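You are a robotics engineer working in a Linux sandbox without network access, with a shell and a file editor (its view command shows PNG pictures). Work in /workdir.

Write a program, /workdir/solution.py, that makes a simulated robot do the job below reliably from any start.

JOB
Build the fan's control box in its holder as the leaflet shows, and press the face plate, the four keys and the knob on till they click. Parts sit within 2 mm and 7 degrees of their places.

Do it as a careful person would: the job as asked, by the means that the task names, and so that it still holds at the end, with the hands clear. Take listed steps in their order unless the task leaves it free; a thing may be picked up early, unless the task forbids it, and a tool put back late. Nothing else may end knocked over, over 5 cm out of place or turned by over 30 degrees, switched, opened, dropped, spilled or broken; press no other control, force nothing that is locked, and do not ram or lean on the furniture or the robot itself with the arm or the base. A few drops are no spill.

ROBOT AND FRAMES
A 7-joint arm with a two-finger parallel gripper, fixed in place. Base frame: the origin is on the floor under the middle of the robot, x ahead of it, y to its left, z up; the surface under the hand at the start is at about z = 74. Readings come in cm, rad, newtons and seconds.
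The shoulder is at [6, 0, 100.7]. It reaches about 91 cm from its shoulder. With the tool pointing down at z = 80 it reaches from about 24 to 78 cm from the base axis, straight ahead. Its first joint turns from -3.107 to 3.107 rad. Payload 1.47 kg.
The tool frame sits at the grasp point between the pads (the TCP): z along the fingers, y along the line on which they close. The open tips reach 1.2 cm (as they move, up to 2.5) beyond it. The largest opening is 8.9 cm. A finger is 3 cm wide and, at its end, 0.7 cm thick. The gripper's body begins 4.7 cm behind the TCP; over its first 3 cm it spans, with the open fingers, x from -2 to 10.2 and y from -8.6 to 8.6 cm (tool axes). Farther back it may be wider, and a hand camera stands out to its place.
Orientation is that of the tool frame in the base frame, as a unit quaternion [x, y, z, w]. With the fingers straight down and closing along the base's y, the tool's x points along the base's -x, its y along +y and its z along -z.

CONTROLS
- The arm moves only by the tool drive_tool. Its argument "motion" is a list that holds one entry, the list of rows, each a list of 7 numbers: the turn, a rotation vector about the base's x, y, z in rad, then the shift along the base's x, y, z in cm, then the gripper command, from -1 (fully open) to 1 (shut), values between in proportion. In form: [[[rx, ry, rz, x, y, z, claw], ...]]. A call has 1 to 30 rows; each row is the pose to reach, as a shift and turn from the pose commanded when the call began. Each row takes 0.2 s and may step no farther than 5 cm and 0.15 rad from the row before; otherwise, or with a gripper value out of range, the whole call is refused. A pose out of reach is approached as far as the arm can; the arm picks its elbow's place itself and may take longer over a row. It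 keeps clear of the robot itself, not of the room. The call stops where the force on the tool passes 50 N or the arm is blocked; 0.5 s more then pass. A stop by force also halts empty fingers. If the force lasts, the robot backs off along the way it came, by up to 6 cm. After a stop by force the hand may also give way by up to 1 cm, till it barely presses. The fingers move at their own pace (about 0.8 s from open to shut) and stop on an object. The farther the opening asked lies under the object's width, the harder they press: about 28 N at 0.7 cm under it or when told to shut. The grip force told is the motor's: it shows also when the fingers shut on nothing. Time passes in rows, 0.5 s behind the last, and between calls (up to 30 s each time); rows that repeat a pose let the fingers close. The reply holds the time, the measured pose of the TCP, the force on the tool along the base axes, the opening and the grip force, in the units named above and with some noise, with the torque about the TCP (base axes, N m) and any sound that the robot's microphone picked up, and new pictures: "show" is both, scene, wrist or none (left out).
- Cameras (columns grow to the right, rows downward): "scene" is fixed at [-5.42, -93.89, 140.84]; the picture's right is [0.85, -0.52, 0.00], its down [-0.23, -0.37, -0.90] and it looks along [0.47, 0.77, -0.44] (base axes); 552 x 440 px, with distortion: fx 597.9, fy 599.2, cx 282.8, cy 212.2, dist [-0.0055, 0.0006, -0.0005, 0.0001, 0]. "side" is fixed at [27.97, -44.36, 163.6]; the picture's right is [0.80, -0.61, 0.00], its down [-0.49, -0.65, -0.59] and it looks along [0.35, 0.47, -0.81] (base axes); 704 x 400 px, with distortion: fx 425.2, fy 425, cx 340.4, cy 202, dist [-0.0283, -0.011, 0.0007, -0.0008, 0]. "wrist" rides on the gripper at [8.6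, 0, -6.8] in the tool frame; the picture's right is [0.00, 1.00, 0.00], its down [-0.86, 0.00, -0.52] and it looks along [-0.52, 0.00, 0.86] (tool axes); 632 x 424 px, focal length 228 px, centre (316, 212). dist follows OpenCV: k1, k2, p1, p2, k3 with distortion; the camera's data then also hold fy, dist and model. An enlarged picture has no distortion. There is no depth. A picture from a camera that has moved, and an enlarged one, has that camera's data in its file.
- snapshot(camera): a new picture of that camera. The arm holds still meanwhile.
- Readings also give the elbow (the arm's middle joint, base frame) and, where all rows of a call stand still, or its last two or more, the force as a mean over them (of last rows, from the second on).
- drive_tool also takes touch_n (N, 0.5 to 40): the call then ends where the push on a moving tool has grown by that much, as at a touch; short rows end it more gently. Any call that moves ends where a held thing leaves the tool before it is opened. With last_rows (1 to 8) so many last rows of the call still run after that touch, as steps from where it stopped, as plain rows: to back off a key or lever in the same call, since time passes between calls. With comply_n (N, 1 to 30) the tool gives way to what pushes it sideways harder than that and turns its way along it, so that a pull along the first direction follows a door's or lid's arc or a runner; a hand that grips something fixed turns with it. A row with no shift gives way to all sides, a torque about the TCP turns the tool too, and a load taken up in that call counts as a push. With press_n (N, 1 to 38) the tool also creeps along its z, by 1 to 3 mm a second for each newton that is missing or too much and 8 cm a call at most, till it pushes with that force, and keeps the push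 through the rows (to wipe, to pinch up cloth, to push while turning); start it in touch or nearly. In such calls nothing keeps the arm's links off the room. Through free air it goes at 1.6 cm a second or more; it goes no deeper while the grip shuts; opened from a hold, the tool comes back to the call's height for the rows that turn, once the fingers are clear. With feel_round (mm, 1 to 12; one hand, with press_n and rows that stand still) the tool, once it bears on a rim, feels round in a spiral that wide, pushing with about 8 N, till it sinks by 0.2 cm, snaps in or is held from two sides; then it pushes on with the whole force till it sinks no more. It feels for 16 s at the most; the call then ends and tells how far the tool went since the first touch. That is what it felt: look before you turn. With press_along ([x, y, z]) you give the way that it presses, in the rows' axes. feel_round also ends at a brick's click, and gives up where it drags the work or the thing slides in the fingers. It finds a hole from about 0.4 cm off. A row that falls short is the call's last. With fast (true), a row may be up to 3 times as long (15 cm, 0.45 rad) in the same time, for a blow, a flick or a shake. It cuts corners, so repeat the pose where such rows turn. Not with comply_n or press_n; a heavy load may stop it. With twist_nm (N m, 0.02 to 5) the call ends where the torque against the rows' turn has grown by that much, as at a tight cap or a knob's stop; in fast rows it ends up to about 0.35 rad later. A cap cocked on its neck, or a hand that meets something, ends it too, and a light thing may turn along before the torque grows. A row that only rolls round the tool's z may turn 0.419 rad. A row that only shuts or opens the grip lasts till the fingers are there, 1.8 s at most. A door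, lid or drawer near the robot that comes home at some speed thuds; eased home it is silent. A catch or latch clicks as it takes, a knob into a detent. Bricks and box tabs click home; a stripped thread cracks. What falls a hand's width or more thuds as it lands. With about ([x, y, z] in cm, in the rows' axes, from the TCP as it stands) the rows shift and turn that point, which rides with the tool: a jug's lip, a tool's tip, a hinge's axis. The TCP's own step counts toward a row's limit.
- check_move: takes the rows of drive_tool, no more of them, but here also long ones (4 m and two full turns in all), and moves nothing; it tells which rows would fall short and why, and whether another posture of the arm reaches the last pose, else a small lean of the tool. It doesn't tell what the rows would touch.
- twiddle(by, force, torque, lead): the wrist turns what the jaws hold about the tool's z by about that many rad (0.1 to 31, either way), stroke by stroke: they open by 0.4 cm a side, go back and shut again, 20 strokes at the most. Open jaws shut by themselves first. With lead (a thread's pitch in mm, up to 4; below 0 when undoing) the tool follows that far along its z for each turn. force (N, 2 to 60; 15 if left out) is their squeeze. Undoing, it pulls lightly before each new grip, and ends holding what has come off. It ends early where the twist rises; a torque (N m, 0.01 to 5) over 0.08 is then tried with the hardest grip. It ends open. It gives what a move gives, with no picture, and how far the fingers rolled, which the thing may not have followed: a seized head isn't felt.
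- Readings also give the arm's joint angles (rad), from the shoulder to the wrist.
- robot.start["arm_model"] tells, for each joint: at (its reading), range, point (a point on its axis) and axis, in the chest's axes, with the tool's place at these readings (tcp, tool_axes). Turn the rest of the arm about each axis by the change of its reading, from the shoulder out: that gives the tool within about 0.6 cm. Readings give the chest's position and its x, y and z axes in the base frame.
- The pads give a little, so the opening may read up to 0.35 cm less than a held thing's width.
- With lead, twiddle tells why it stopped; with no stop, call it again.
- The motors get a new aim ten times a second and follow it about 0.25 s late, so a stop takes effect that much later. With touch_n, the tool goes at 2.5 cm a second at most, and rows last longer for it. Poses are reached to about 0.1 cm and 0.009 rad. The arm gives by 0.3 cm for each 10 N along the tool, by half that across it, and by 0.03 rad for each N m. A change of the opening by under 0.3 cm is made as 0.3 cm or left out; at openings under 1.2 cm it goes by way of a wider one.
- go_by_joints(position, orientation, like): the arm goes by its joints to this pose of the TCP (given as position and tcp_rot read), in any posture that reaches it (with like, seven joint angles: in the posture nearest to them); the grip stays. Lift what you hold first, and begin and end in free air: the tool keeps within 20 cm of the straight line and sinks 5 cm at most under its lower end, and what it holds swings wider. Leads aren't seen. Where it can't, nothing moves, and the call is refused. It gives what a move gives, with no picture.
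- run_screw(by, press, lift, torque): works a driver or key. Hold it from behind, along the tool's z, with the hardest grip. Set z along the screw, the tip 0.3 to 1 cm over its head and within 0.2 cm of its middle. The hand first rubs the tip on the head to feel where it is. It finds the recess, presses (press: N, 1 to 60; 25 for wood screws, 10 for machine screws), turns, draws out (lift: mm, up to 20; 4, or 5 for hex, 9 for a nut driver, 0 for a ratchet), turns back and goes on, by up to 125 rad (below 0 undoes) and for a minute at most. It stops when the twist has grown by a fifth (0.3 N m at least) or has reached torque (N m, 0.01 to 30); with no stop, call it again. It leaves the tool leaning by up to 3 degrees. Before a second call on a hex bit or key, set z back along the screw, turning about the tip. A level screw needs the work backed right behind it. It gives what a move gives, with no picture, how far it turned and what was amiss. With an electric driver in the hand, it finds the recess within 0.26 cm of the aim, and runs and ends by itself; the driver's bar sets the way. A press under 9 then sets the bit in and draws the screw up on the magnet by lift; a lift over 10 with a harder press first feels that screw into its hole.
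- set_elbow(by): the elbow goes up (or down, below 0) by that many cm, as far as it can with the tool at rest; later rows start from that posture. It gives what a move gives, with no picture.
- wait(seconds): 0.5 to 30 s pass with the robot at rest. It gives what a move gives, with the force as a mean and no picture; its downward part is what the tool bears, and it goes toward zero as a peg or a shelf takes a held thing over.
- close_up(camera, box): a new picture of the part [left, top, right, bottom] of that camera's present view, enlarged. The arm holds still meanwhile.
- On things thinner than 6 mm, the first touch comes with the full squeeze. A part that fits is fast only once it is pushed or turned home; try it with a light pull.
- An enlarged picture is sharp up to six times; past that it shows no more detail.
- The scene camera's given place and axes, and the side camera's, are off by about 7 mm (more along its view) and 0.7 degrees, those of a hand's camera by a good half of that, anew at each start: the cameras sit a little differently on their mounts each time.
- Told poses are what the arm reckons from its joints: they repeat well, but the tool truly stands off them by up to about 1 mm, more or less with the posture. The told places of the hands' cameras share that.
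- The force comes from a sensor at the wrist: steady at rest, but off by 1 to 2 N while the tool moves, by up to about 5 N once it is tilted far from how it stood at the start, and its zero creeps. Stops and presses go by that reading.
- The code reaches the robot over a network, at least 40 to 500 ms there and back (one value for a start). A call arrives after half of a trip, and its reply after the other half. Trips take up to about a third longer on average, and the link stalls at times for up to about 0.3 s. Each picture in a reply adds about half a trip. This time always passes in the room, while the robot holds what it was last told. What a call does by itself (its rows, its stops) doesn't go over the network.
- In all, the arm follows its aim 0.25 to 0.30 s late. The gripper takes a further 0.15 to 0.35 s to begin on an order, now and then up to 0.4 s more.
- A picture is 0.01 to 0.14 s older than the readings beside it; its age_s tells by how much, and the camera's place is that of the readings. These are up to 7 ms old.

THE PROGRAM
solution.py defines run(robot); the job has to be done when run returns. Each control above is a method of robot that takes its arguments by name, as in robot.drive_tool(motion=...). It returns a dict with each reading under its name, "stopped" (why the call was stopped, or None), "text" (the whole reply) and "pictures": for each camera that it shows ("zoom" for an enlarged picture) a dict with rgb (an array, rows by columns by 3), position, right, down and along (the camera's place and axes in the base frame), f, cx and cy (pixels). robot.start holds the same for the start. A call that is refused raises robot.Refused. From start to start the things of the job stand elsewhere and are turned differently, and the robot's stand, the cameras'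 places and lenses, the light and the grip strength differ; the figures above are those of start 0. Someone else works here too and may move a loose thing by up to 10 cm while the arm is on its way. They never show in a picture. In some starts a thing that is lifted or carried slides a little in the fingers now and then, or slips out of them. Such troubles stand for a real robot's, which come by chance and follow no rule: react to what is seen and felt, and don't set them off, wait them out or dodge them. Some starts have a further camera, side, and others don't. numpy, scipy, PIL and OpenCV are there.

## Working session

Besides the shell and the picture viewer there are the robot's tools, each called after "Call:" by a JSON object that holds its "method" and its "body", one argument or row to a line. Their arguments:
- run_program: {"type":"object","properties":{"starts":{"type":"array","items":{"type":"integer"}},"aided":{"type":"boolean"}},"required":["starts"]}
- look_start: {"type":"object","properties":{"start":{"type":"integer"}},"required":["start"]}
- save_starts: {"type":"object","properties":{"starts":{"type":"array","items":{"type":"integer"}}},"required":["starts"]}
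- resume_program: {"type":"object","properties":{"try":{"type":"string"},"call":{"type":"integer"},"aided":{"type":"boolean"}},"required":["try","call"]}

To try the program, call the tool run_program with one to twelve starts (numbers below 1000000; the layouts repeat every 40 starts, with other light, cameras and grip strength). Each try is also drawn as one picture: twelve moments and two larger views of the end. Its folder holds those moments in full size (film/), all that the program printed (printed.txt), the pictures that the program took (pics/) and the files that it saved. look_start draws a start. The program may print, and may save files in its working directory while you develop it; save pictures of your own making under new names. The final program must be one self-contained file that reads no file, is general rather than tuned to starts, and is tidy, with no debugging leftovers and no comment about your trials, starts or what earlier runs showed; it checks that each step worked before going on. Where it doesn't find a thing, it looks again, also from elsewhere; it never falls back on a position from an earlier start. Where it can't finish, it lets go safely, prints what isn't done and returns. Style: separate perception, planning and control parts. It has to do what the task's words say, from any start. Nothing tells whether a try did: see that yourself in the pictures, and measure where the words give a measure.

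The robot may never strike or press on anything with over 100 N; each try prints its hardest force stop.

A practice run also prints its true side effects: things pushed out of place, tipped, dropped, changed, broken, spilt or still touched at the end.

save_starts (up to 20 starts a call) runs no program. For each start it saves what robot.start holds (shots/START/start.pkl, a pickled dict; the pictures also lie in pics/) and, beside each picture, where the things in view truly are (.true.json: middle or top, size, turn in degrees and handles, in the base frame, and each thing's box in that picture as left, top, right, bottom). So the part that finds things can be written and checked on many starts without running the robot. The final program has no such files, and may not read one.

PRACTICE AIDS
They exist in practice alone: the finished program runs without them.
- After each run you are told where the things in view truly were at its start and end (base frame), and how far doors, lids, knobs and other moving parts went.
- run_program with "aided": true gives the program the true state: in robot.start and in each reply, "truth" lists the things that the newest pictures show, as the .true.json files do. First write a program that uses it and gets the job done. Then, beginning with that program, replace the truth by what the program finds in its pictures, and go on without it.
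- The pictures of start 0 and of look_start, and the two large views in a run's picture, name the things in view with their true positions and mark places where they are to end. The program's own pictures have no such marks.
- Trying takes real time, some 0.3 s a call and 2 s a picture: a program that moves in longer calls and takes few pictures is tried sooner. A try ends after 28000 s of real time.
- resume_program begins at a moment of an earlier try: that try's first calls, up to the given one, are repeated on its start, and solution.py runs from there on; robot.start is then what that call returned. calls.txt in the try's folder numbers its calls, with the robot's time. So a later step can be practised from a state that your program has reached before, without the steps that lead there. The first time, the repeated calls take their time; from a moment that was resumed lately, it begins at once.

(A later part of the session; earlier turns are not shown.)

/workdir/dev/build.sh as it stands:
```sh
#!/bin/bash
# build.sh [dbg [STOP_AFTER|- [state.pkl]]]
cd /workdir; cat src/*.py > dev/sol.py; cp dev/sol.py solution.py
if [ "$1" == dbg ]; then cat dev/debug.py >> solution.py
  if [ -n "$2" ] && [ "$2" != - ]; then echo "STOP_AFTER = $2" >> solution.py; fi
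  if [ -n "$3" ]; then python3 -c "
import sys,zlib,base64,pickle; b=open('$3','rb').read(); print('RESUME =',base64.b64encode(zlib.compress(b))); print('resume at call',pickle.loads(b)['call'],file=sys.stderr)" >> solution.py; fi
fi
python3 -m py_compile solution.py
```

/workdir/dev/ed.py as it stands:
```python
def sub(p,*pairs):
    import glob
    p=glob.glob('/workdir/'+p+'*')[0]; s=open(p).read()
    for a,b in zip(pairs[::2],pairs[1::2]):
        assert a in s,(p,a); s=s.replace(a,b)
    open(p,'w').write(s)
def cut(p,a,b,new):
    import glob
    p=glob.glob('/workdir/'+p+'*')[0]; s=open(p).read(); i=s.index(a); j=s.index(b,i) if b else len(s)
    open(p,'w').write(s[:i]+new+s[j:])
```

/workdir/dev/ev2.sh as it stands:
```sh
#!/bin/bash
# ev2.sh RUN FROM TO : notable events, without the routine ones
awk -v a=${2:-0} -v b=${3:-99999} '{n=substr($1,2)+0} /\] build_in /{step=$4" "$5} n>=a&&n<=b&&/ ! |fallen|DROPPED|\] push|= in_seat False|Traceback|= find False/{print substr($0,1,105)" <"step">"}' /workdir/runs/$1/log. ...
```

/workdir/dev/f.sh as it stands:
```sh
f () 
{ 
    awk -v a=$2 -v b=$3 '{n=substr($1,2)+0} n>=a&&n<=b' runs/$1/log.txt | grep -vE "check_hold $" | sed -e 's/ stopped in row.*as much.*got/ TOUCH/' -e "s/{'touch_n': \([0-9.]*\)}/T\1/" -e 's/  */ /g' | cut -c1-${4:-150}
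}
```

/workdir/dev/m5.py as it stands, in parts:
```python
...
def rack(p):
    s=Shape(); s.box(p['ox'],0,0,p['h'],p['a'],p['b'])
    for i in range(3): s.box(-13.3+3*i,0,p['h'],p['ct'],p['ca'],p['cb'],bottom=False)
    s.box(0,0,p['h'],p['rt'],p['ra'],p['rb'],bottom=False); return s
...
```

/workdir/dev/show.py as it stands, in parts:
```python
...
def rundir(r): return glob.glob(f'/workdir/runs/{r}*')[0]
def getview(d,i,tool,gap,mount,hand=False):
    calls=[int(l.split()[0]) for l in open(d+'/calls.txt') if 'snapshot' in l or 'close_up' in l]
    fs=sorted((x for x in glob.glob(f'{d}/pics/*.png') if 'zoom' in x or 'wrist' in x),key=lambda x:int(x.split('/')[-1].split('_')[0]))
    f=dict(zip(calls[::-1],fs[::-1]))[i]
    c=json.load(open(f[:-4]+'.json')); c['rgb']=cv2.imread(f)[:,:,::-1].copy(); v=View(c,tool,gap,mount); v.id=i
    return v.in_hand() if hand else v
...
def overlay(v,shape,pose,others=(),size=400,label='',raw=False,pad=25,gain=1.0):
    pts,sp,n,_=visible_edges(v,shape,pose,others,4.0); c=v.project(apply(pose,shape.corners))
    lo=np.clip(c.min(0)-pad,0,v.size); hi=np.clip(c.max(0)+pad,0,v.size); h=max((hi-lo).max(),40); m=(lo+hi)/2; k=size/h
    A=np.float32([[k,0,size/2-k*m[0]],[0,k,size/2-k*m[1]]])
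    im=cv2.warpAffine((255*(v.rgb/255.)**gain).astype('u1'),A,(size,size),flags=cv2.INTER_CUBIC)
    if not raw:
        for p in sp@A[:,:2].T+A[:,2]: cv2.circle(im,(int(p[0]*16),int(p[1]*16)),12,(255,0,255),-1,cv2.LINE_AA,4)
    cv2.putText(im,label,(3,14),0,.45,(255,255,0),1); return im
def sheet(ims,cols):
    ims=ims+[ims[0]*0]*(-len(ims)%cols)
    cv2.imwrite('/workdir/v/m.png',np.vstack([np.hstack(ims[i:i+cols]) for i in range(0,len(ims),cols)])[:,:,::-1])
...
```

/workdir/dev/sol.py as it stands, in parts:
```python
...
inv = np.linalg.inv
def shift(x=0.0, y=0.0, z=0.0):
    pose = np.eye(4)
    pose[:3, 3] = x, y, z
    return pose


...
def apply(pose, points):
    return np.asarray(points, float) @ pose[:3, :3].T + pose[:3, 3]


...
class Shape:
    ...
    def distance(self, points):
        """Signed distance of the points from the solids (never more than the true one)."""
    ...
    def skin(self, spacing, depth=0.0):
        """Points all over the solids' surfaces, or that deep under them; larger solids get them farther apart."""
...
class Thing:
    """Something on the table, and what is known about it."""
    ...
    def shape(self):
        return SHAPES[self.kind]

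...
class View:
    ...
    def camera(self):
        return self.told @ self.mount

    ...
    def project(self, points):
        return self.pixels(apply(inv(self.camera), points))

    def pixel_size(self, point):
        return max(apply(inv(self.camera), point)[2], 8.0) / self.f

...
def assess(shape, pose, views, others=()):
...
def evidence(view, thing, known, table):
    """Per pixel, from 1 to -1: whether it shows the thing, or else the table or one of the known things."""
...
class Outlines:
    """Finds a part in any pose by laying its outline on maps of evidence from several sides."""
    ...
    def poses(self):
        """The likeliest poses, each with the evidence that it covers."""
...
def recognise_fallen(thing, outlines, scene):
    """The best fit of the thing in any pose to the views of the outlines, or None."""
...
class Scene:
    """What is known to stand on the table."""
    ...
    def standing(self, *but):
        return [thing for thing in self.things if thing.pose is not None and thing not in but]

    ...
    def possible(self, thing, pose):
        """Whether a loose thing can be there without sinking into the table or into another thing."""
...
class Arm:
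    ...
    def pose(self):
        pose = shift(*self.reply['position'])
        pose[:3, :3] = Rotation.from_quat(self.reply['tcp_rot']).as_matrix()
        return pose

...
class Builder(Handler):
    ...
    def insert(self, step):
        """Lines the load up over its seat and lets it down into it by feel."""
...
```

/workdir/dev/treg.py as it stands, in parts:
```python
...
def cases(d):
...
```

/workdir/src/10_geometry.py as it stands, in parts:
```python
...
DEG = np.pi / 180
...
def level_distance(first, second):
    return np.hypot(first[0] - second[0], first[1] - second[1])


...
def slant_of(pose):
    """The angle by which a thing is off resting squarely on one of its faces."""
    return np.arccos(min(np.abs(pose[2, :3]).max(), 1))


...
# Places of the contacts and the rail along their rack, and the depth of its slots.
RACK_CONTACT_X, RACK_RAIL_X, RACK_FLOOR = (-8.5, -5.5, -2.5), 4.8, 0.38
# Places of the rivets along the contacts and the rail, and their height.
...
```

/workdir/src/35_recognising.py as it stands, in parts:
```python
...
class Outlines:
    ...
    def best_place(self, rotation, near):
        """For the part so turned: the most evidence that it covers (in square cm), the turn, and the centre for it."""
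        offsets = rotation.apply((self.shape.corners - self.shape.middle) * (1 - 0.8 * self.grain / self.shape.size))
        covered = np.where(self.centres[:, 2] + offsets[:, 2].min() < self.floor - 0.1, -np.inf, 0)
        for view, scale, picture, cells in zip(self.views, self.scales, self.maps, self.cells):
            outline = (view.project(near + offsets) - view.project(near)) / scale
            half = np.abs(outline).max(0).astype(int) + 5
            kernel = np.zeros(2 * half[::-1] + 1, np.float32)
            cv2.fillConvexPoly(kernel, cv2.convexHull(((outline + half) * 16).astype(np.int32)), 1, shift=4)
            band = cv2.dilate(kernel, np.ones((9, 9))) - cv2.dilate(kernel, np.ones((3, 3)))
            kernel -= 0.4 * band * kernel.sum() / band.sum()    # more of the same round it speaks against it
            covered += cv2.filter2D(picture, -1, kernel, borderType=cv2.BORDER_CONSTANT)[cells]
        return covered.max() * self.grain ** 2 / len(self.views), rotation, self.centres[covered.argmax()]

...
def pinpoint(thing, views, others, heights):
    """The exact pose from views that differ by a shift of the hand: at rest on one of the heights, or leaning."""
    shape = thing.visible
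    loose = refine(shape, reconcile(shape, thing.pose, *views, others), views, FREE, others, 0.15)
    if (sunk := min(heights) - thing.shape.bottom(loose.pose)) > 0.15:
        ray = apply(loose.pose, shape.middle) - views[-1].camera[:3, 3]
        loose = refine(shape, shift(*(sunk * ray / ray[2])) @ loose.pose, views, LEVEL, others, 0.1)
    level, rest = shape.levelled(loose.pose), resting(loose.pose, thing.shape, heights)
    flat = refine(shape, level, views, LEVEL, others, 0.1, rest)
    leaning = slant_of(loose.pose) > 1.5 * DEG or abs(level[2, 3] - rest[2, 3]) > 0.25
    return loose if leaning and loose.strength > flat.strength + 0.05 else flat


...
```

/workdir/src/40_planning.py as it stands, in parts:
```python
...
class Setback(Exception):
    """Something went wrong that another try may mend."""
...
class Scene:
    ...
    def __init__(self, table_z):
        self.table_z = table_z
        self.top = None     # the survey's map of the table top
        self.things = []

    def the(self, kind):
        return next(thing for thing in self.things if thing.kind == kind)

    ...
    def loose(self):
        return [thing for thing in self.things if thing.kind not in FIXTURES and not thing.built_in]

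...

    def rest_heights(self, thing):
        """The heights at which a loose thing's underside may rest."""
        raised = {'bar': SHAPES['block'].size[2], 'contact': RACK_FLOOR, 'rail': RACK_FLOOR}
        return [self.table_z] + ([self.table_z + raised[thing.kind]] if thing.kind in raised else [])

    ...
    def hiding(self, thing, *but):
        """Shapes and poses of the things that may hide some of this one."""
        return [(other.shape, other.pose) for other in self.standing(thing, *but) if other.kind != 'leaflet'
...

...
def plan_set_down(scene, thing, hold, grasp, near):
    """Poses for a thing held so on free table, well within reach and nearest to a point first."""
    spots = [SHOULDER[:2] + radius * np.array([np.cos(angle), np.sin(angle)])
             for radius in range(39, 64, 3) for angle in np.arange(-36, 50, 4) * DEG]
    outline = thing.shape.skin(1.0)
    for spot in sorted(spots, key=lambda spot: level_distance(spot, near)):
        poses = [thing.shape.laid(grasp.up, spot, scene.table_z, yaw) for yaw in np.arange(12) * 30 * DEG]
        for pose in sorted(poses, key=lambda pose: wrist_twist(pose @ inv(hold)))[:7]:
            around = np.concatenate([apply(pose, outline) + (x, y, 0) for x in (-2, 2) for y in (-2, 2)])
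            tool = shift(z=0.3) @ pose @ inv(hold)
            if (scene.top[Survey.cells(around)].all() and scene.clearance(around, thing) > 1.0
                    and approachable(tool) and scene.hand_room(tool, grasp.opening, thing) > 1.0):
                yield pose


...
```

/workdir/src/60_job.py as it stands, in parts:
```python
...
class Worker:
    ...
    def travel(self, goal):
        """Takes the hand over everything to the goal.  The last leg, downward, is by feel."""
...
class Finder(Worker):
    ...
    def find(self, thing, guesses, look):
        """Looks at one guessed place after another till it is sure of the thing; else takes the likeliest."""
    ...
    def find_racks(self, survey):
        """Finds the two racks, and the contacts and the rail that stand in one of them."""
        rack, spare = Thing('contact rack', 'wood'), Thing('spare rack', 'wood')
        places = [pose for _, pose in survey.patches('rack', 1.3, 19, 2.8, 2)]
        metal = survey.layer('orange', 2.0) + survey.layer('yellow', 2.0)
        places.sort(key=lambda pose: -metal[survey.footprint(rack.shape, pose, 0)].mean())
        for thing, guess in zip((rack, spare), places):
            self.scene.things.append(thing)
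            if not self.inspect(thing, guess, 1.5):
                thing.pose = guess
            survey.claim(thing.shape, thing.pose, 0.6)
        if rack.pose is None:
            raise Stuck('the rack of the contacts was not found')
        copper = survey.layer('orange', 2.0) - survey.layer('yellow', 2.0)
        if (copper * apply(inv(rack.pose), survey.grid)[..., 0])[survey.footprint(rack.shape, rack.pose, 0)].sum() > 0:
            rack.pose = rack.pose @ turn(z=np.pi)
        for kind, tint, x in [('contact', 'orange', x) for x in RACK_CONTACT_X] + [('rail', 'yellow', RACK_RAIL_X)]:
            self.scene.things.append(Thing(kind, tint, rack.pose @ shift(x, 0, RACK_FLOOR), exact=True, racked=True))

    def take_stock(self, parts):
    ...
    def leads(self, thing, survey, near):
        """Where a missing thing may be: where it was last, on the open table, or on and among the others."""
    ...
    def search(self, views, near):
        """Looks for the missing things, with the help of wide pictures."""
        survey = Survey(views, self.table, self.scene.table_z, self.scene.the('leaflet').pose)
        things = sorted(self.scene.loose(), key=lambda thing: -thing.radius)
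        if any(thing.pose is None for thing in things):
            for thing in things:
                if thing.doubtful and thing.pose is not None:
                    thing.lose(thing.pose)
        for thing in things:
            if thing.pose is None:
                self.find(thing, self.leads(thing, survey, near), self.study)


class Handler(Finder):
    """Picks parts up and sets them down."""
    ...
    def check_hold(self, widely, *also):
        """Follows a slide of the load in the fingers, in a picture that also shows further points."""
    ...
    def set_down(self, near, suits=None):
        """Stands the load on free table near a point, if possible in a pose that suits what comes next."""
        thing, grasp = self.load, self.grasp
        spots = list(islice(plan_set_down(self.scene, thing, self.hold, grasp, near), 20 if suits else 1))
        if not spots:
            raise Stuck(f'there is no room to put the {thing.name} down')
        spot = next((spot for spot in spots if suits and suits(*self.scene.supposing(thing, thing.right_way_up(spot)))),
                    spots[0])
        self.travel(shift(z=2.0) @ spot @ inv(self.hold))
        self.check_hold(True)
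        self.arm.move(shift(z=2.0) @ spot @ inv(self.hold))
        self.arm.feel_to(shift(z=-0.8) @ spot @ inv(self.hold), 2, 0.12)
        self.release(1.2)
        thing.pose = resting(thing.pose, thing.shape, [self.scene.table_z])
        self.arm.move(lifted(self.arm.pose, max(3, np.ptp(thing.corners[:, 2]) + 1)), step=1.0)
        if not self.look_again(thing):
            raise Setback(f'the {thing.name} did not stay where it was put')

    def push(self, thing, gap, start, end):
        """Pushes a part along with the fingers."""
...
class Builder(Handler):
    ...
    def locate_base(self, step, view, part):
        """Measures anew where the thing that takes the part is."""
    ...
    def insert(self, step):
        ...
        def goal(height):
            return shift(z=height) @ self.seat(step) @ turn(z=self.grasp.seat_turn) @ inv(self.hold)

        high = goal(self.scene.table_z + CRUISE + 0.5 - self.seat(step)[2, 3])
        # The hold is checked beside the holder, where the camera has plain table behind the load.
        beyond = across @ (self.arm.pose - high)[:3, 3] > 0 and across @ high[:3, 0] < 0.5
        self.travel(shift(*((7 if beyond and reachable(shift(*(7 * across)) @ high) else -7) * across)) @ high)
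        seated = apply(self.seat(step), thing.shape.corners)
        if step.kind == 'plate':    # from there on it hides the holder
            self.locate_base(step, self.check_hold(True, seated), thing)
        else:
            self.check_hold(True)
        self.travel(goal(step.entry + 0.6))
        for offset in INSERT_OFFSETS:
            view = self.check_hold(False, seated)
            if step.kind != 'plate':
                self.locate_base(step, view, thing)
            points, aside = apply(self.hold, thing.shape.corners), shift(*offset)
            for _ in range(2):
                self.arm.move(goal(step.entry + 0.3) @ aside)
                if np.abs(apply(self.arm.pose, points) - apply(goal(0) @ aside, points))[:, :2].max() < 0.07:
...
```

```bash
cd /workdir; dev/build.sh; cat > dev/tcase.py <<'EOF'
"""tcase.py [-p] RUN#fit ... : general finder on saved studies, printing the outline tries"""
from treg import *
import time
def load(d,n):
    a=next(c for c in cases(d) if int(c[-1])==n)
    d,k,name,views,c,up,s,t,n=a; st=pickle.load(open(f'{d}/state{k:02d}.pkl','rb'))
    sc=Scene(st['z']); sc.things=[Thing(**t) for t in st['things']]
    V=[getview(d,*v) for v in views]
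    ray=V[0].camera[:3,:3]@np.r_[(V[0].size/2-V[0].centre)/V[0].f,1]; spot=V[0].camera[:3,3]+ray*(st['z']+1.2-V[0].camera[2,3])/ray[2]
    cs=[x for x in sc.things if x.name==name and not x.built_in]
    thing=min(cs,key=lambda t: np.linalg.norm(t.centre-spot) if t.pose is not None else 0); thing.pose=None; thing.racked=False
    for o in cs:
        if o.pose is not None and np.linalg.norm(o.centre-c)<1: o.pose=None
    return sc,thing,V,spot,st,a
if __name__=='__main__':
    ims=[]
    for arg in sys.argv[1:]:
        if arg[0]=='-': continue
        r,n=arg.split('#'); sc,thing,V,spot,st,a=load(rundir(r),int(n)); t0=time.time()
        maps=[evidence(v,thing,sc.standing(thing),st['table']) for v in V]
        o=Outlines(thing.shape,V,maps,spot,3.0,st['z'])
        if '-p' in sys.argv:
            for cov,p in o.poses(): print('   ',round(cov,2),apply(p,thing.shape.middle),p[2,:3])
        fit=recognise_fallen(thing,o,sc)
        print(arg,thing.name,'old',a[4],a[5],a[6],'new',fit and (apply(fit.pose,thing.shape.middle),fit.pose[2,:3],round(float(fit.strength),2)),'true',a[7],f'{time.time()-t0:.0f}s')
        for v in V: ims.append(overlay(v,thing.shape,fit.pose if fit else shift(*a[4]),[],240,arg,pad=40,gain=.7,raw=not fit))
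        c=V[0].project(a[4]); k=3.5/V[0].pixel_size(a[4]); A=np.float32([[120/k,0,120-120/k*c[0]],[0,120/k,120-120/k*c[1]]])
        ims.append(np.dstack([cv2.warpAffine(((maps[0]+1)*127).astype('u1'),A,(240,240))]*3))
    sheet(ims,4)
EOF
python3 dev/tcase.py -p 030_start18#5402 031_start9#3067 031_start18#1860 031_start16#1968 030_start19#2519
```

```text
    6.63 [ 56.97 -36.88  75.31] [0.45 0.43 0.78]
    6.6 [ 56.97 -36.88  75.31] [-0.68 -0.17 -0.71]
    6.59 [ 57.07 -36.88  75.31] [-0.52  0.22 -0.82]
    6.56 [ 56.97 -36.98  75.21] [-0.57  0.11 -0.82]
    6.51 [ 56.97 -36.88  75.31] [ 0.58  0.22 -0.78]
    6.49 [ 56.87 -36.88  75.41] [-0.61  0.44  0.66]
030_start18#5402 red key old [ 57.  -37.   75.2] [ 0.   -0.94  0.35] 0.85 new (array([ 56.99, -36.85,  75.42]), array([-0.82,  0.08,  0.56]), 0.56) true [ 57.  -37.   75.2] 29s
    6.44 [70.98 -9.78 74.9 ] [-0.15  0.06  0.99]
    6.29 [70.98 -9.78 75.19] [-0.69 -0.04  0.72]
    6.26 [70.98 -9.78 75.19] [ 0.48 -0.12  0.87]
    6.23 [70.89 -9.78 75.19] [ 0.12 -0.45  0.88]
    6.16 [70.89 -9.78 75.19] [ 0.13 -0.24 -0.96]
    6.12 [70.89 -9.78 75.48] [-0.48 -0.53  0.7 ]
031_start9#3067 white key old [71.  -9.8 75. ] [-0.36  0.04  0.93] 0.45 new (array([71.01, -9.68, 74.79]), array([-0., -0., -1.]), 0.28) true [70.8 -9.9 75.2] 29s
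    8.19 [50.69 -2.93 75.5 ] [ 0.67 -0.26  0.7 ]
    8.18 [50.69 -2.93 75.5 ] [-0.69 -0.16  0.71]
    8.17 [50.69 -2.93 75.5 ] [-0.05  0.72  0.69]
    8.14 [50.78 -3.03 75.5 ] [ 0.68 -0.18  0.71]
    8.13 [50.78 -3.03 75.5 ] [-0.48 -0.53  0.71]
    8.13 [50.78 -3.03 75.5 ] [0.61 0.37 0.71]
031_start18#1860 knob old [50.8 -3.  75.7] [0.   0.69 0.72] 0.36 new (array([50.68, -2.98, 75.76]), array([0.  , 0.74, 0.68]), 0.38) true None 42s
    8.74 [54.42 35.29 75.52] [-0.15  0.8  -0.59]
    8.71 [54.42 35.29 75.52] [-0.42 -0.65 -0.63]
    8.71 [54.42 35.29 75.52] [-0.29 -0.74 -0.61]
    8.65 [54.52 35.2  75.62] [-0.17  0.79  0.59]
    8.64 [54.52 35.2  75.62] [-0.54  0.58  0.61]
    8.63 [54.52 35.2  75.62] [0.68 0.44 0.58]
031_start16#1968 knob old [54.4 35.2 75.7] [-0.    0.85 -0.53] 0.36 new (array([54.37, 35.25, 75.71]), array([0.  , 0.78, 0.63]), 0.36) true None 43s
    8.92 [42.85 -2.35 75.58] [ 0.73 -0.3   0.61]
    8.91 [42.85 -2.44 75.29] [ 0.02 -0.17  0.99]
    8.89 [42.85 -2.44 75.29] [-0.06 -0.05  1.  ]
    8.89 [42.85 -2.44 75.29] [-0.07 -0.1   0.99]
    8.89 [42.85 -2.44 75.29] [0.02 0.12 0.99]
    8.89 [42.85 -2.44 75.29] [ 0.   -0.01  1.  ]
030_start19#2519 knob old [42.8 -2.4 75.5] [-0.  1. -0.] 0.61 new (array([42.87, -2.46, 75.33]), array([-0.08, -0.06,  1.  ]), 0.31) true None 30s
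```

View /workdir/v/m.png

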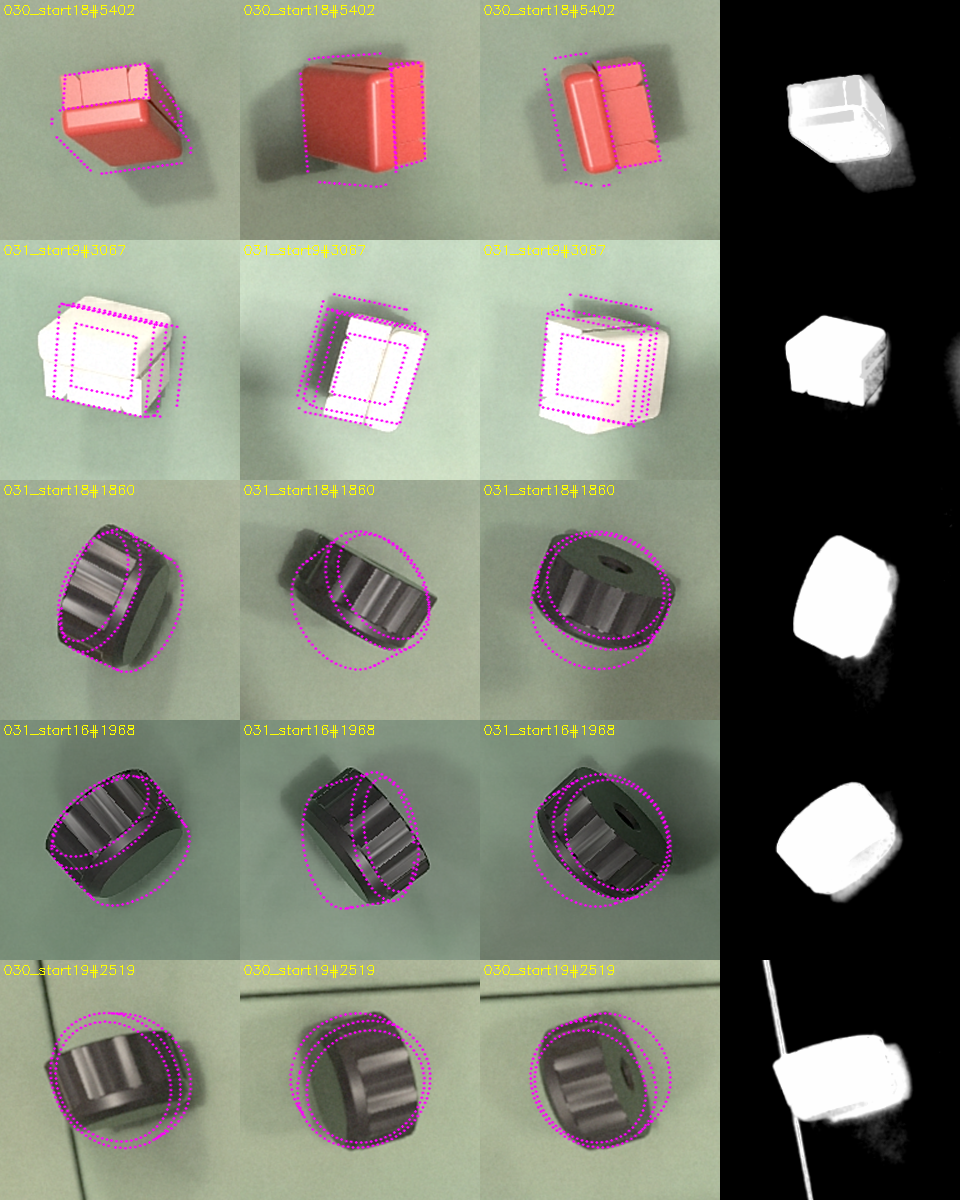

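```bash
cd /workdir; cat > /tmp/e2.py <<'EOF'
import sys; sys.path.insert(0,'dev')
from ed import sub
sub('src/35_recognising.py', '''            band = cv2.dilate(kernel, np.ones((9, 9))) - cv2.dilate(kernel, np.ones((3, 3)))
            kernel -= 0.4 * band * kernel.sum() / band.sum()    # more of the same round it speaks against it
            covered += cv2.filter2D(picture, -1, kernel, borderType=cv2.BORDER_CONSTANT)[cells]
''', '''            # Anything but bare table in a band round the outline speaks against it.
            band, doubt = cv2.dilate(kernel, np.ones((9, 9))) - cv2.dilate(kernel, np.ones((3, 3))), 0.3 * kernel.sum()
            kernel -= doubt * band / band.sum()
            covered += cv2.filter2D(picture, -1, kernel, borderType=cv2.BORDER_CONSTANT)[cells] - doubt
''')
EOF
python3 /tmp/e2.py; dev/build.sh; python3 dev/tcase.py 030_start18#5402 031_start9#3067 031_start18#1860 031_start16#1968 030_start19#2519 029_start12#1819 029_start14#1033 029_start16#1609
```

```text
030_start18#5402 red key old [ 57.  -37.   75.2] [ 0.   -0.94  0.35] 0.85 new (array([ 56.98, -36.98,  75.23]), array([-0.  ,  0.94,  0.35]), 0.84) true [ 57.  -37.   75.2] 11s
031_start9#3067 white key old [71.  -9.8 75. ] [-0.36  0.04  0.93] 0.45 new (array([70.87, -9.86, 75.3 ]), array([0.01, 0.93, 0.38]), 0.76) true [70.8 -9.9 75.2] 12s
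031_start18#1860 knob old [50.8 -3.  75.7] [0.   0.69 0.72] 0.36 new (array([50.7 , -2.96, 75.51]), array([-0.,  1., -0.]), 0.68) true None 17s
031_start16#1968 knob old [54.4 35.2 75.7] [-0.    0.85 -0.53] 0.36 new (array([54.37, 35.31, 75.55]), array([-0.,  1.,  0.]), 0.5) true None 17s
030_start19#2519 knob old [42.8 -2.4 75.5] [-0.  1. -0.] 0.61 new (array([42.84, -2.39, 75.54]), array([-0.,  1., -0.]), 0.61) true None 16s
029_start12#1819 rail old [ 61.8 -15.4  74.1] [-0. -1. -0.] 0.74 new None true [ 61.8 -15.5  74.2] 11s
029_start14#1033 rail old [ 70.9 -20.   74.2] [ 0.  1. -0.] 0.84 new None true [ 71.  -19.9  74.2] 10s
029_start16#1609 rail old [68.1 -6.4 74.2] [ 0. -1.  0.] 0.84 new None true [68.1 -6.3 74.2] 10s
```

```bash
cd /workdir; dev/ev2.sh 031_start9 0 512 | cut -c1-150 | tail -32; . dev/f.sh; f 031_start9 1480 1500 200 | head -30
```

```text
[106] DROPPED 10 [64.43, 6.44, 85.83] <stem x0.6>
[121] #246 white key c[69.4 -3.8 74.8] up[ 0. -0. 1.] s0.70 true[-0.1 0.1 -0. ] tilt 2 <stem x0.6>
[135] #289 stem c[69.3 5. 74.6] up[-0. 1. -0.] s0.90 true[-0.1 -0. -0.1] tilt 90 <stem x0.6>
[308] DROPPED 8 [46.22, 7.32, 84.83] <contact x0.6>
[329] #431 contact c[49.9 2.2 74.7] up[1. 0. 0.] s0.72 true[-0.2 -0.1 -0.1] tilt 90 <contact x0.6>
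[368] DROPPED 1 [55.21, -10.57, 84.49] <contact x-1.8>
[381] #510 contact c[49.9 2.1 74.7] up[1. 0. 0.] s0.78 true[-0.2 0. -0.1] tilt 90 <contact x-1.8>
[395] #607 white key c[69.4 -3.7 74.8] up[ 0. -0. 1.] s0.80 true[-0.1 0. -0. ] tilt 2 <contact x-1.8>
[401] #668 contact c[ 58.8 -13.4 76.9] up[ 0.67 -0.52 0.53] s0.34 true[-0.3 -1.6 -1.3] tilt <contact x-1.8>
[421] #738 contact c[ 58.3 -14.5 75.4] up[-0. -1. -0.] s0.35 true[ 0.2 -0.5 0.2] tilt 0 <contact x-1.8>
[433] fallen None [429, 431, 433] <contact x-1.8>
[433] = find False <contact x-1.8>
[458] #860 contact c[48. -2.9 75.2] up[0. 0. 1.] s0.74 true[-0.1 0. -0.1] tilt 0 <contact x-1.8>
[511] #934 contact c[ 58.7 -13.6 77. ] up[-0.68 -0.51 -0.53] s0.34 true[-0.2 -1.4 -1.4] tilt <contact x-4.2>
[1480] drive 1 [77.74, 21.96, 83.58] F [0.9, -0.7, -0.4] gap 2.69 
[1480] look_over red key (74.722,-4.742,76.878|80.71)
[1482] fit#3719 look_over key v[1482] (74.985,-3.676,74.078|170.70) s0.77/0.77
[1484] drive 11 T5 [74.72, -4.75, 78.71] F [0.6, -1.0, -0.5] gap 2.69 
[1485] fit#3720 pinpoint key v[1482, 1485] (74.851,-3.637,74.067|170.70 t0.7,-0.2) s0.73/0.82
[1485] fit#3721 pinpoint key v[1482, 1485] (74.849,-3.652,74.075|170.68) s0.71/0.82
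[1485] = look_over True
[1485] lower_round red key grasp(0.000,1.032,2.800|-90.00) w2.0 o2.7 up[0. 0. 1.] True
[1486] drive 3 [74.65, -4.69, 78.71] [-0.647, 0.763, 0.001, 0.0] F [0.5, -1.0, -0.4] gap 2.69 
[1487] drive 9 T3 [74.72, -4.62, 76.84] F [0.5, -0.8, -0.3] gap 2.69 
[1487] = lower_round True
[1488] drive 1 [74.72, -4.62, 76.84] F [0.4, -1.0, -0.4] gap 1.99 
[1489] fit#3722 pick key v[1489] (0.967,-0.056,-2.767|90.03 t0.0,0.1) s0.92/0.91
[1490] set_down 
[1492] drive 11 T5 [69.32, -8.81, 79.24] F [0.7, -1.0, -0.4] gap 1.99 TOUCH
[1493] ! set_down Setback something is in the way
[1493] ! rearrange Setback something is in the way
[1493] set_down 
[1495] drive 11 T5 [69.35, -8.85, 79.24] F [-0.1, -1.0, 0.6] gap 1.99 TOUCH
[1496] ! set_down Setback something is in the way
[1496] set_down 
[1498] drive 11 T5 [69.31, -8.8, 79.24] F [0.0, -0.7, 0.4] gap 1.99 TOUCH
[1499] ! set_down Setback something is in the way
[1499] set_down 
```

```bash
cd /workdir; grep -h RIVETS runs/031*/log.txt | awk '{$1="";print}' | cut -c1-60 | paste - - | head -70; . dev/f.sh; f 031_start9 614 640 190
```

```text
 RIVETS contact 494 [1. 0. 0.] 0.79	 RIVETS contact 496 [1. 0. 0.] 1.61
 RIVETS contact 524 [ 1. -0. -0.] 1.13	 RIVETS contact 526 [ 1. -0. -0.] 1.51
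 RIVETS contact 555 [-0. 0. 1.] 1.28	 RIVETS contact 557 [-0. 0. 1.] 1.24
 RIVETS contact 588 [0. 0. 1.] 1.26	 RIVETS contact 590 [0. 0. 1.] 1.14
 RIVETS rail 650 [ 0. 1. -0.] 0.55	 RIVETS rail 652 [ 0. 1. -0.] 0.6
 RIVETS rail 683 [ 1. 0. -0.] 0.63	 RIVETS rail 685 [ 1. 0. -0.] 1.23
 RIVETS rail 710 [ 0. -0. 1.] 1.04	 RIVETS rail 712 [ 0. -0. 1.] 1.19
 RIVETS contact 261 [-0. -1. -0.] 0.3	 RIVETS contact 263 [-0. -1. -0.] 0.29
 RIVETS contact 338 [ 0. -1. 0.] 0.74	 RIVETS contact 340 [ 0. -1. 0.] 0.76
 RIVETS contact 370 [ 0. -0. 1.] 1.41	 RIVETS contact 372 [ 0. -0. 1.] 1.37
 RIVETS rail 422 [-0. -1. -0.] 0.41	 RIVETS rail 424 [-0. -1. -0.] 0.44
 RIVETS rail 451 [ 0. 1. -0.] 0.4	 RIVETS rail 453 [ 0. 1. -0.] 0.39
 RIVETS rail 502 [-0. -1. 0.] 0.12	 RIVETS rail 504 [-0. -1. 0.] 0.12
 RIVETS rail 551 [0. 1. 0.] 0.1	 RIVETS rail 553 [0. 1. 0.] 0.11
 RIVETS rail 583 [-0.3 -1. 0.1] 1.06	 RIVETS rail 585 [-0.3 -1. 0.1] 0.77
 RIVETS rail 615 [-1. -0. 0.] 1.36	 RIVETS rail 617 [-1. -0. 0.] 1.17
 RIVETS rail 644 [-0. 0. 1.] 1.13	 RIVETS rail 646 [-0. 0. 1.] 1.19
 RIVETS contact 543 [ 0. -0. 1.] 1.34	 RIVETS contact 545 [ 0. -0. 1.] 1.01
 RIVETS rail 620 [-0. 1. -0.] 0.2	 RIVETS rail 622 [-0. 1. -0.] 0.23
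 RIVETS rail 653 [ 1. -0. -0.] 1.12	 RIVETS rail 655 [ 1. -0. -0.] 1.2
 RIVETS rail 684 [-0. -0. 1.] 1.06	 RIVETS rail 686 [-0. -0. 1.] 1.04
 RIVETS contact 400 [0. 0. 1.] 1.41	 RIVETS contact 402 [0. 0. 1.] 1.55
 RIVETS rail 492 [-0. -1. -0.] 0.39	 RIVETS rail 494 [-0. -1. -0.] 0.38
 RIVETS rail 528 [ 0. -1. 0.] 0.37	 RIVETS rail 530 [ 0. -1. 0.] 0.39
 RIVETS rail 556 [-0. -1. 0.] 0.37	 RIVETS rail 558 [-0. -1. 0.] 0.38
 RIVETS rail 566 [-0. 1. 0.] 0.34	 RIVETS rail 568 [-0. 1. 0.] 0.39
 RIVETS rail 597 [ 0. -1. 0.] 0.36	 RIVETS rail 599 [ 0. -1. 0.] 0.4
 RIVETS rail 607 [-0. -1. 0.] 0.38	 RIVETS rail 609 [-0. -1. 0.] 0.32
 RIVETS rail 649 [-1. 0. 0.] 1.15	 RIVETS rail 651 [-1. 0. 0.] 1.14
 RIVETS rail 689 [ 0. -0.5 0.9] 0.0	 RIVETS rail 691 [ 0. -0.5 0.9] 0.39
 RIVETS contact 331 [1. 0. 0.] 1.21	 RIVETS contact 333 [1. 0. 0.] 1.06
 RIVETS contact 383 [1. 0. 0.] 1.19	 RIVETS contact 387 [1. 0. 0.] 1.27
 RIVETS contact 460 [0. 0. 1.] 0.9	 RIVETS contact 462 [0. 0. 1.] 1.3
 RIVETS rail 578 [-0.1 -0. 1. ] 1.4	 RIVETS rail 580 [-0.1 -0. 1. ] 1.27
 RIVETS rail 669 [0. 0. 1.] 0.77	 RIVETS rail 671 [0. 0. 1.] 0.92
 RIVETS rail 779 [-0. -0. 1.] 0.99	 RIVETS rail 781 [-0. -0. 1.] 0.51
 RIVETS contact 829 [-0. 0. 1.] 0.46	 RIVETS contact 831 [-0. 0. 1.] -0.08
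 RIVETS rail 912 [-0. 0. 1.] 0.79	 RIVETS rail 914 [-0. 0. 1.] 0.99
 RIVETS contact 930 [ 0. -0. 1.] 1.24	 RIVETS contact 934 [ 0. -0. 1.] 0.37
 RIVETS contact 1011 [-0.1 0.8 0.5] 1.36	 RIVETS contact 1013 [-0.1 0.8 0.5] 1.31
 RIVETS contact 1153 [ 0. -0.9 0.4] 1.44	 RIVETS contact 1155 [ 0. -0.9 0.4] 1.38
[614] = study 0.0
[614] = find False
[614] pick rail grasp(-5.100,0.000,4.052|180.00) w0.4 o1.8
[615] drive 1 [46.35, 16.4, 85.02] F [1.0, -0.2, 0.2] gap 1.79 
[615] look_over rail (58.698,-16.605,79.212|89.75 t5.0,0.9)
[617] fit#1564 look_over rail v[617] (58.632,-21.274,74.732|-89.78 t5.0,1.0) s0.87/0.87
[619] drive 8 T5 [58.71, -16.65, 80.7] F [1.2, -0.4, 0.0] gap 1.79 
[620] fit#1565 pinpoint rail v[617, 620] (58.670,-21.271,74.801|-89.84 t4.9,0.1) s0.80/0.84
[620] fit#1566 pinpoint rail v[617, 620] (58.668,-21.234,74.458|-89.81) s0.84/0.84
[620] = look_over True
[620] lower_round rail grasp(-5.100,0.000,4.052|180.00) w0.4 o1.8
[621] drive 3 [58.65, -16.11, 80.72] [0.708, -0.706, -0.002, -0.001] F [1.1, -0.2, 0.1] gap 1.79 
[622] drive 10 T3 [58.65, -16.11, 78.53] F [1.1, -0.2, 0.0] gap 1.79 
[622] = lower_round True
[623] drive 1 [58.63, -16.1, 78.53] F [0.8, -0.4, -0.1] gap 0.53 
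[624] fit#1567 pick rail v[624] (-5.124,-0.000,-4.079|179.45 t0.0,-0.1) s0.64/0.64
[625] insert yellow rail x-3.0
[627] drive 3 [64.94, 5.96, 85.13] [0.703, 0.711, 0.0, 0.001] F [1.0, 0.0, -0.4] gap 0.53 
[628] fit#1568 follow_slide rail v[628] (-5.120,-0.001,-4.088|179.47 t0.0,-0.1) s0.08/0.02
[630] drive 10 T5 [57.88, 5.91, 80.75] F [1.0, -0.3, 0.1] gap 0.53 
[631] fit#1569 follow_slide rail v[631] (-5.054,-0.022,-4.136|179.59 t0.0,-0.6) s0.54/0.51
[631] SLIDE rail [-0.06 -0.02 0.06] -0.5
[631] fit#1570 locate_base case v[631] (56.179,7.989,75.077|-89.73) s0.77/0.77
[632] drive 3 [58.04, 5.89, 80.44] [0.703, 0.711, 0.001, -0.002] F [1.3, -0.4, -0.1] gap 0.53 
[633] drive 11 T6 [58.08, 5.91, 79.5] F [0.9, -0.1, 0.6] gap 0.48 TOUCH
[634] drive 1 [58.11, 5.92, 79.52] F [1.6, 0.0, 0.6] gap 1.09 
[635] in_seat yellow rail x-3.0 rail 0.0
[636] fit#1571 locate_base case v[636] (56.147,8.009,75.077|-90.04) s0.77/0.77
[636] fit#1572 sits_at rail v[636] (58.474,10.867,75.483|89.68) s0.80/0.79
[636] SEAT rail False [ 0.64 -0.16 0. ] 0.8
[638] fit#1573 locate_base case v[638] (56.130,8.008,75.077|-90.31) s0.84/0.84
[638] fit#1574 sits_at rail v[638] (57.378,10.996,75.471|89.95) s0.85/0.81
[638] SEAT rail False [-0.48 -0.04 0. ] 0.85
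[638] = in_seat False
[639] drive 1 [51.03, 9.52, 86.92] F [1.0, -0.3, 0.2] gap 0.59 
[639] unwind
```

```bash
cd /workdir; python3 dev/tcase.py -p 029_start12#1819 029_start14#1033
```

```text
    14.08 [ 61.67 -15.4   74.25] [-0.03 -1.   -0.09]
    13.78 [ 61.83 -15.4   74.41] [-0.03  0.98  0.21]
    13.61 [ 61.83 -15.4   74.41] [0.01 0.94 0.34]
    13.28 [ 61.98 -15.4   74.72] [-0.13 -0.98 -0.11]
    13.25 [ 61.67 -15.4   74.56] [-0.05 -0.97 -0.24]
    13.15 [ 61.67 -15.25  74.56] [ 0.01 -0.91 -0.42]
029_start12#1819 rail old [ 61.8 -15.4  74.1] [-0. -1. -0.] 0.74 new None true [ 61.8 -15.5  74.2] 21s
    15.3 [ 71.1  -20.04  74.23] [ 0.02  0.99 -0.14]
    15.3 [ 71.1  -19.89  74.54] [-0.04 -0.93  0.36]
    15.12 [ 70.94 -20.04  74.23] [-0.03  0.99  0.1 ]
    15.03 [ 70.94 -20.04  74.39] [-0.05  0.99 -0.15]
    14.68 [ 71.1  -19.89  74.7 ] [-0.12  0.99 -0.12]
    13.54 [ 71.1  -19.89  74.7 ] [ 0.04 -0.91  0.41]
029_start14#1033 rail old [ 70.9 -20.   74.2] [ 0.  1. -0.] 0.84 new None true [ 71.  -19.9  74.2] 19s
```

View /workdir/v/m.png

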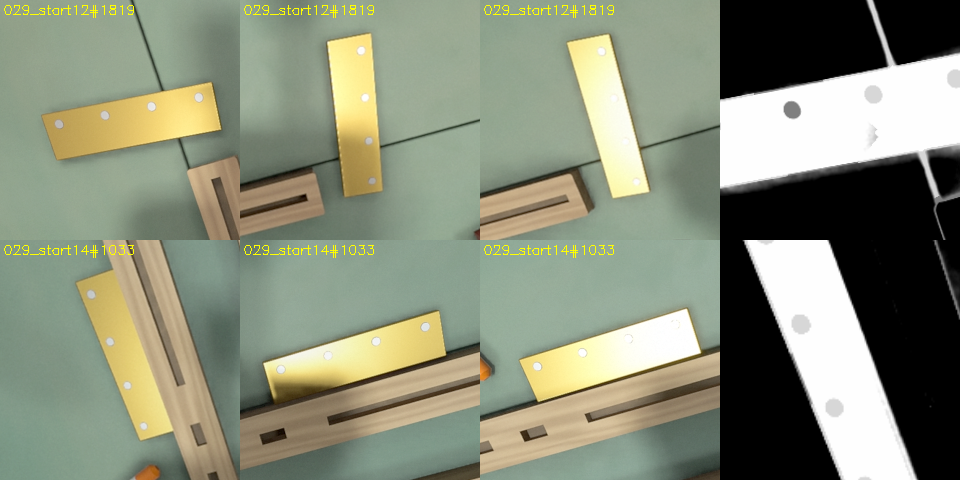

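```bash
cd /workdir; cat > /tmp/t3.py <<'EOF'
import sys; sys.path.insert(0,'/workdir/dev')
from tcase import *
for r,n in (('029_start12',1819),('029_start14',1033)):
    sc,thing,V,spot,st,a=load(rundir(r),n)
    f=pickle.load(open(rundir(r)+'/fits.pkl','rb'))[n]
    pose=f['pose']; core=apply(pose,thing.shape.skin(.4,.18)); print(r,len(core),sc.possible(thing,pose),core[:,2].min(),sc.table_z)
    for o in sc.standing(thing):
        d=o.shape.distance(apply(inv(o.pose),core)).min()
        if d<.3: print('  ',o.name,d,o.centre)
EOF
python3 /tmp/t3.py; grep -h "follow_slide" runs/03[01]*/log.txt | grep -o "follow_slide [a-z]*\|s[01]\.[0-9]*/" | paste - - | awk '{s=substr($3,2,4); if (s<0.4) print $2, s}' | sort | uniq -c | head -30
```

```text
029_start12 150 False 74.13212235671573 73.94589900506591
   red key -0.21658899765721173 [ 62.49 -15.27  74.69]
029_start14 150 False 74.23363181938292 73.92402941315174
   contact rack 0.24380131691920215 [ 68.46 -17.61  74.47]
   lamp -0.1596881119119395 [ 70.55 -19.62  75.62]
      1 rail 0.08
```

```bash
cd /workdir; cat > /tmp/e3.py <<'EOF'
import sys; sys.path.insert(0,'dev')
from ed import sub
sub('src/35_recognising.py', '''    return loose if leaning and loose.strength > flat.strength + 0.05 else flat
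''', '''    margin = 0.05 if slant_of(thing.pose) < 3 * DEG else -0.03     # in favour of what was seen before
    return loose if leaning and loose.strength > flat.strength + margin else flat
''')
sub('src/40_planning.py', '''        self.things = []

''', '''        self.things = []
        self.shunned = []   # places where setting a thing down went wrong

''', '''    def rest_heights(self, thing):
''', '''    def free_slots(self, thing):
        """The poses that a contact or the rail would have in the empty slots of their rack."""
        poses = [self.the('contact rack').pose @ shift(x, 0, RACK_FLOOR) for x in RACK_X.get(thing.kind, ())]
        return [pose for pose in poses
                if all(level_distance(pose[:3, 3], other.centre) > 0.5 for other in self.standing() if other.racked)]

    def rest_heights(self, thing):
''', '''             for radius in range(39, 64, 3) for angle in np.arange(-36, 50, 4) * DEG]
''', '''             for radius in range(39, 64, 3) for angle in np.arange(-36, 50, 4) * DEG]
    spots = [spot for spot in spots if all(level_distance(spot, other) > 5 for other in scene.shunned)]
''')
sub('src/10_geometry.py', '''RACK_CONTACT_X, RACK_RAIL_X, RACK_FLOOR = (-8.5, -5.5, -2.5), 4.8, 0.38''', '''RACK_X, RACK_FLOOR = {'contact': (-8.5, -5.5, -2.5), 'rail': (4.8,)}, 0.38''')
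sub('src/60_job.py', '''        for kind, tint, x in [('contact', 'orange', x) for x in RACK_CONTACT_X] + [('rail', 'yellow', RACK_RAIL_X)]:
            self.scene.things.append(Thing(kind, tint, rack.pose @ shift(x, 0, RACK_FLOOR), exact=True, racked=True))
''', '''        for part in Thing('contact', 'orange', exact=True, racked=True), Thing('rail', 'yellow', exact=True, racked=True):
            self.scene.things += [replace(part, pose=pose) for pose in self.scene.free_slots(part)]
''', '''            if thing.pose is None:
                self.find(thing, self.leads(thing, survey, near), self.study)
''', '''            if thing.pose is None:
                slots = [slot for slot in self.scene.free_slots(thing) if level_distance(slot[:3, 3], near) < 12]
                if not self.find(thing, slots, self.inspect):
                    self.find(thing, self.leads(thing, survey, near), self.study)
''', '''        self.travel(shift(z=2.0) @ spot @ inv(self.hold))
        self.check_hold(True)
''', '''        self.scene.shunned.append(apply(spot, thing.shape.middle))
        self.travel(shift(z=2.0) @ spot @ inv(self.hold))
        self.check_hold(True)
''', '''            raise Setback(f'the {thing.name} did not stay where it was put')
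''', '''            raise Setback(f'the {thing.name} did not stay where it was put')
        self.scene.shunned.pop()
''', '''        if step.kind == 'plate':    # from there on it hides the holder
            self.locate_base(step, self.check_hold(True, seated), thing)
        else:
            self.check_hold(True)
''', '''        view = self.check_hold(True, seated) if step.kind == 'plate' else self.check_hold(True)
        if assess(thing.shape, thing.pose, [view], self.scene.hiding(thing)).support < 0.15:
            raise Setback(f'the {thing.name} is not in the hand as it should be')
        if step.kind == 'plate':    # from there on it hides the holder
            self.locate_base(step, view, thing)
''')
EOF
python3 /tmp/e3.py; dev/build.sh; grep -h "follow_slide" runs/02[6-9]*/log.txt runs/03*/log.txt | grep -o "follow_slide [a-z]*\|s[01]\.[0-9]*/" | paste - - | awk '{s=substr($3,2,4); if (s<0.55) print $2, s}' | sort | uniq -c | head -40; python3 - <<'EOF'
import sys; sys.path.insert(0,'/workdir/dev')
from show import *
d=rundir('031_start9'); st=pickle.load(open(f'{d}/state07.pkl','rb'))
for t in st['things']:
    if t['kind'] in('contact','rail'): print(t['kind'],t['pose'] is not None and t['pose'][:3,3],t['racked'],t['built_in'])
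EOF
```

```text
      1 contact 0.53
      1 key 0.43
      1 key 0.46
      1 key 0.53
      1 plate 0.26
      1 plate 0.30
      1 plate 0.31
      1 plate 0.44
      1 plate 0.46
      1 plate 0.51
      1 rail 0.08
      1 rail 0.42
      1 rail 0.48
      1 rail 0.49
      1 rail 0.54
      1 stem 0.45
      1 stem 0.49
      1 stem 0.51
      1 stem 0.53
contact [49.94668539  3.36251318 74.67276451] False False
contact [54.34876345  7.35459665 75.47603202] False True
contact [ 58.64292145 -15.0392278   74.45781108] True False
rail [ 58.677815   -22.33914441  74.45781534] True False
```

```bash
cd /workdir; cat > /tmp/e4.py <<'EOF'
import sys; sys.path.insert(0,'dev')
from ed import sub
sub('src/60_job.py', '''                slots = [slot for slot in self.scene.free_slots(thing) if level_distance(slot[:3, 3], near) < 12]
''', '''                slots = [slot for slot in self.scene.free_slots(thing)
                         if any(level_distance(slot[:3, 3], pose[:3, 3]) < 10 for pose in thing.lost_at)]
''')
import pickle, numpy as np
st=pickle.load(open('runs/031_start9/state07.pkl','rb'))
for t in st['things']:
    if t['kind']=='contact' and t['racked']:
        p=t['pose'].copy(); p[:3,3]+=(-3,4,8); t['lost_at']=(p,); t['pose']=None; t['racked']=False
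    elif t['kind']=='contact' and not t['built_in']: t['built_in']=True
st['call']=368
pickle.dump(st,open('/tmp/st.pkl','wb'))
EOF
python3 /tmp/e4.py; dev/build.sh dbg 8 /tmp/st.pkl; sed -n 366,370p runs/031_start9/calls.txt | cut -c1-100
```

```text
366 692.5 s close_up
367 694.4 s drive_tool
368 696.0 s drive_tool
369 697.5 s drive_tool
370 700.7 s drive_toolresume at call 368
```

Call:
{"method": "resume_program", "body": {
  "try": "031_start9",
  "call": 368,
  "aided": true
}}

```text
start 9: the program ran to its end; ended at 1113 s after 244 calls; force stops 0; side effects: none; picture: runs/032_start9/film.png
truly, at the start (base frame, cm): cream switch case middle [41.5, 20.0, 74.8], turned -81.0 degrees; black key stem middle [42.0, -8.8, 76.0], turned -156.0 degrees; black key stem middle [62.0, 22.4, 76.0], turned 151.0 degrees; black key stem middle [69.6, -38.1, 76.0], turned -145.0 degrees; black key stem middle [71.3, 1.0, 76.0], turned 4.0 degrees; orange pilot lamp middle [43.9, 7.2, 75.7], turned -81.0 degrees; steel latch bar middle [64.3, -0.9, 74.2], turned -86.0 degrees; copper speed contact middle [58.5, -9.0, 75.5], turned -90.0 degrees; copper speed contact middle [58.5, -12.0, 75.5], turned -90.0 degrees; copper speed contact middle [58.5, -15.0, 75.5], turned -90.0 degrees; brass contact rail middle [58.5, -22.3, 75.5], turned -90.0 degrees; clockwork timer middle [71.3, 29.6, 76.1], turned -6.0 degrees; grey face plate middle [55.1, 35.6, 74.8], turned -79.0 degrees; red push key middle [74.8, -3.7, 74.7], turned 170.0 degrees; white push key middle [69.3, -3.7, 74.8], turned -166.0 degrees; yellow push key middle [67.3, 7.3, 74.7], turned -56.0 degrees
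truly, at the end (base frame, cm): cream switch case middle [56.0, 8.0, 75.8], turned -90.0 degrees; black key stem middle [56.0, 9.8, 77.4], turned -89.0 degrees; black key stem middle [56.1, 7.4, 77.4], turned -179.0 degrees; black key stem middle [56.0, 12.2, 77.4], turned 0.0 degrees; black key stem middle [56.0, 14.6, 77.4], turned -90.0 degrees; orange pilot lamp middle [43.9, 7.2, 75.7], turned -81.0 degrees; steel latch bar middle [56.1, 11.1, 76.8], turned 91.0 degrees; copper speed contact middle [49.7, 2.1, 74.6], turned 85.0 degrees; copper speed contact middle [54.2, 7.4, 76.5], turned -90.0 degrees; copper speed contact middle [54.2, 9.8, 76.5], turned -88.0 degrees; brass contact rail middle [58.5, -22.3, 75.5], turned -90.0 degrees; clockwork timer middle [71.3, 29.6, 76.1], turned -6.0 degrees; grey face plate middle [55.1, 35.6, 74.8], turned -79.0 degrees; red push key middle [74.8, -3.7, 74.7], turned 170.0 degrees; white push key middle [69.3, -3.7, 74.8], turned -166.0 degrees; yellow push key middle [67.3, 7.4, 74.7], turned -57.0 degrees
```

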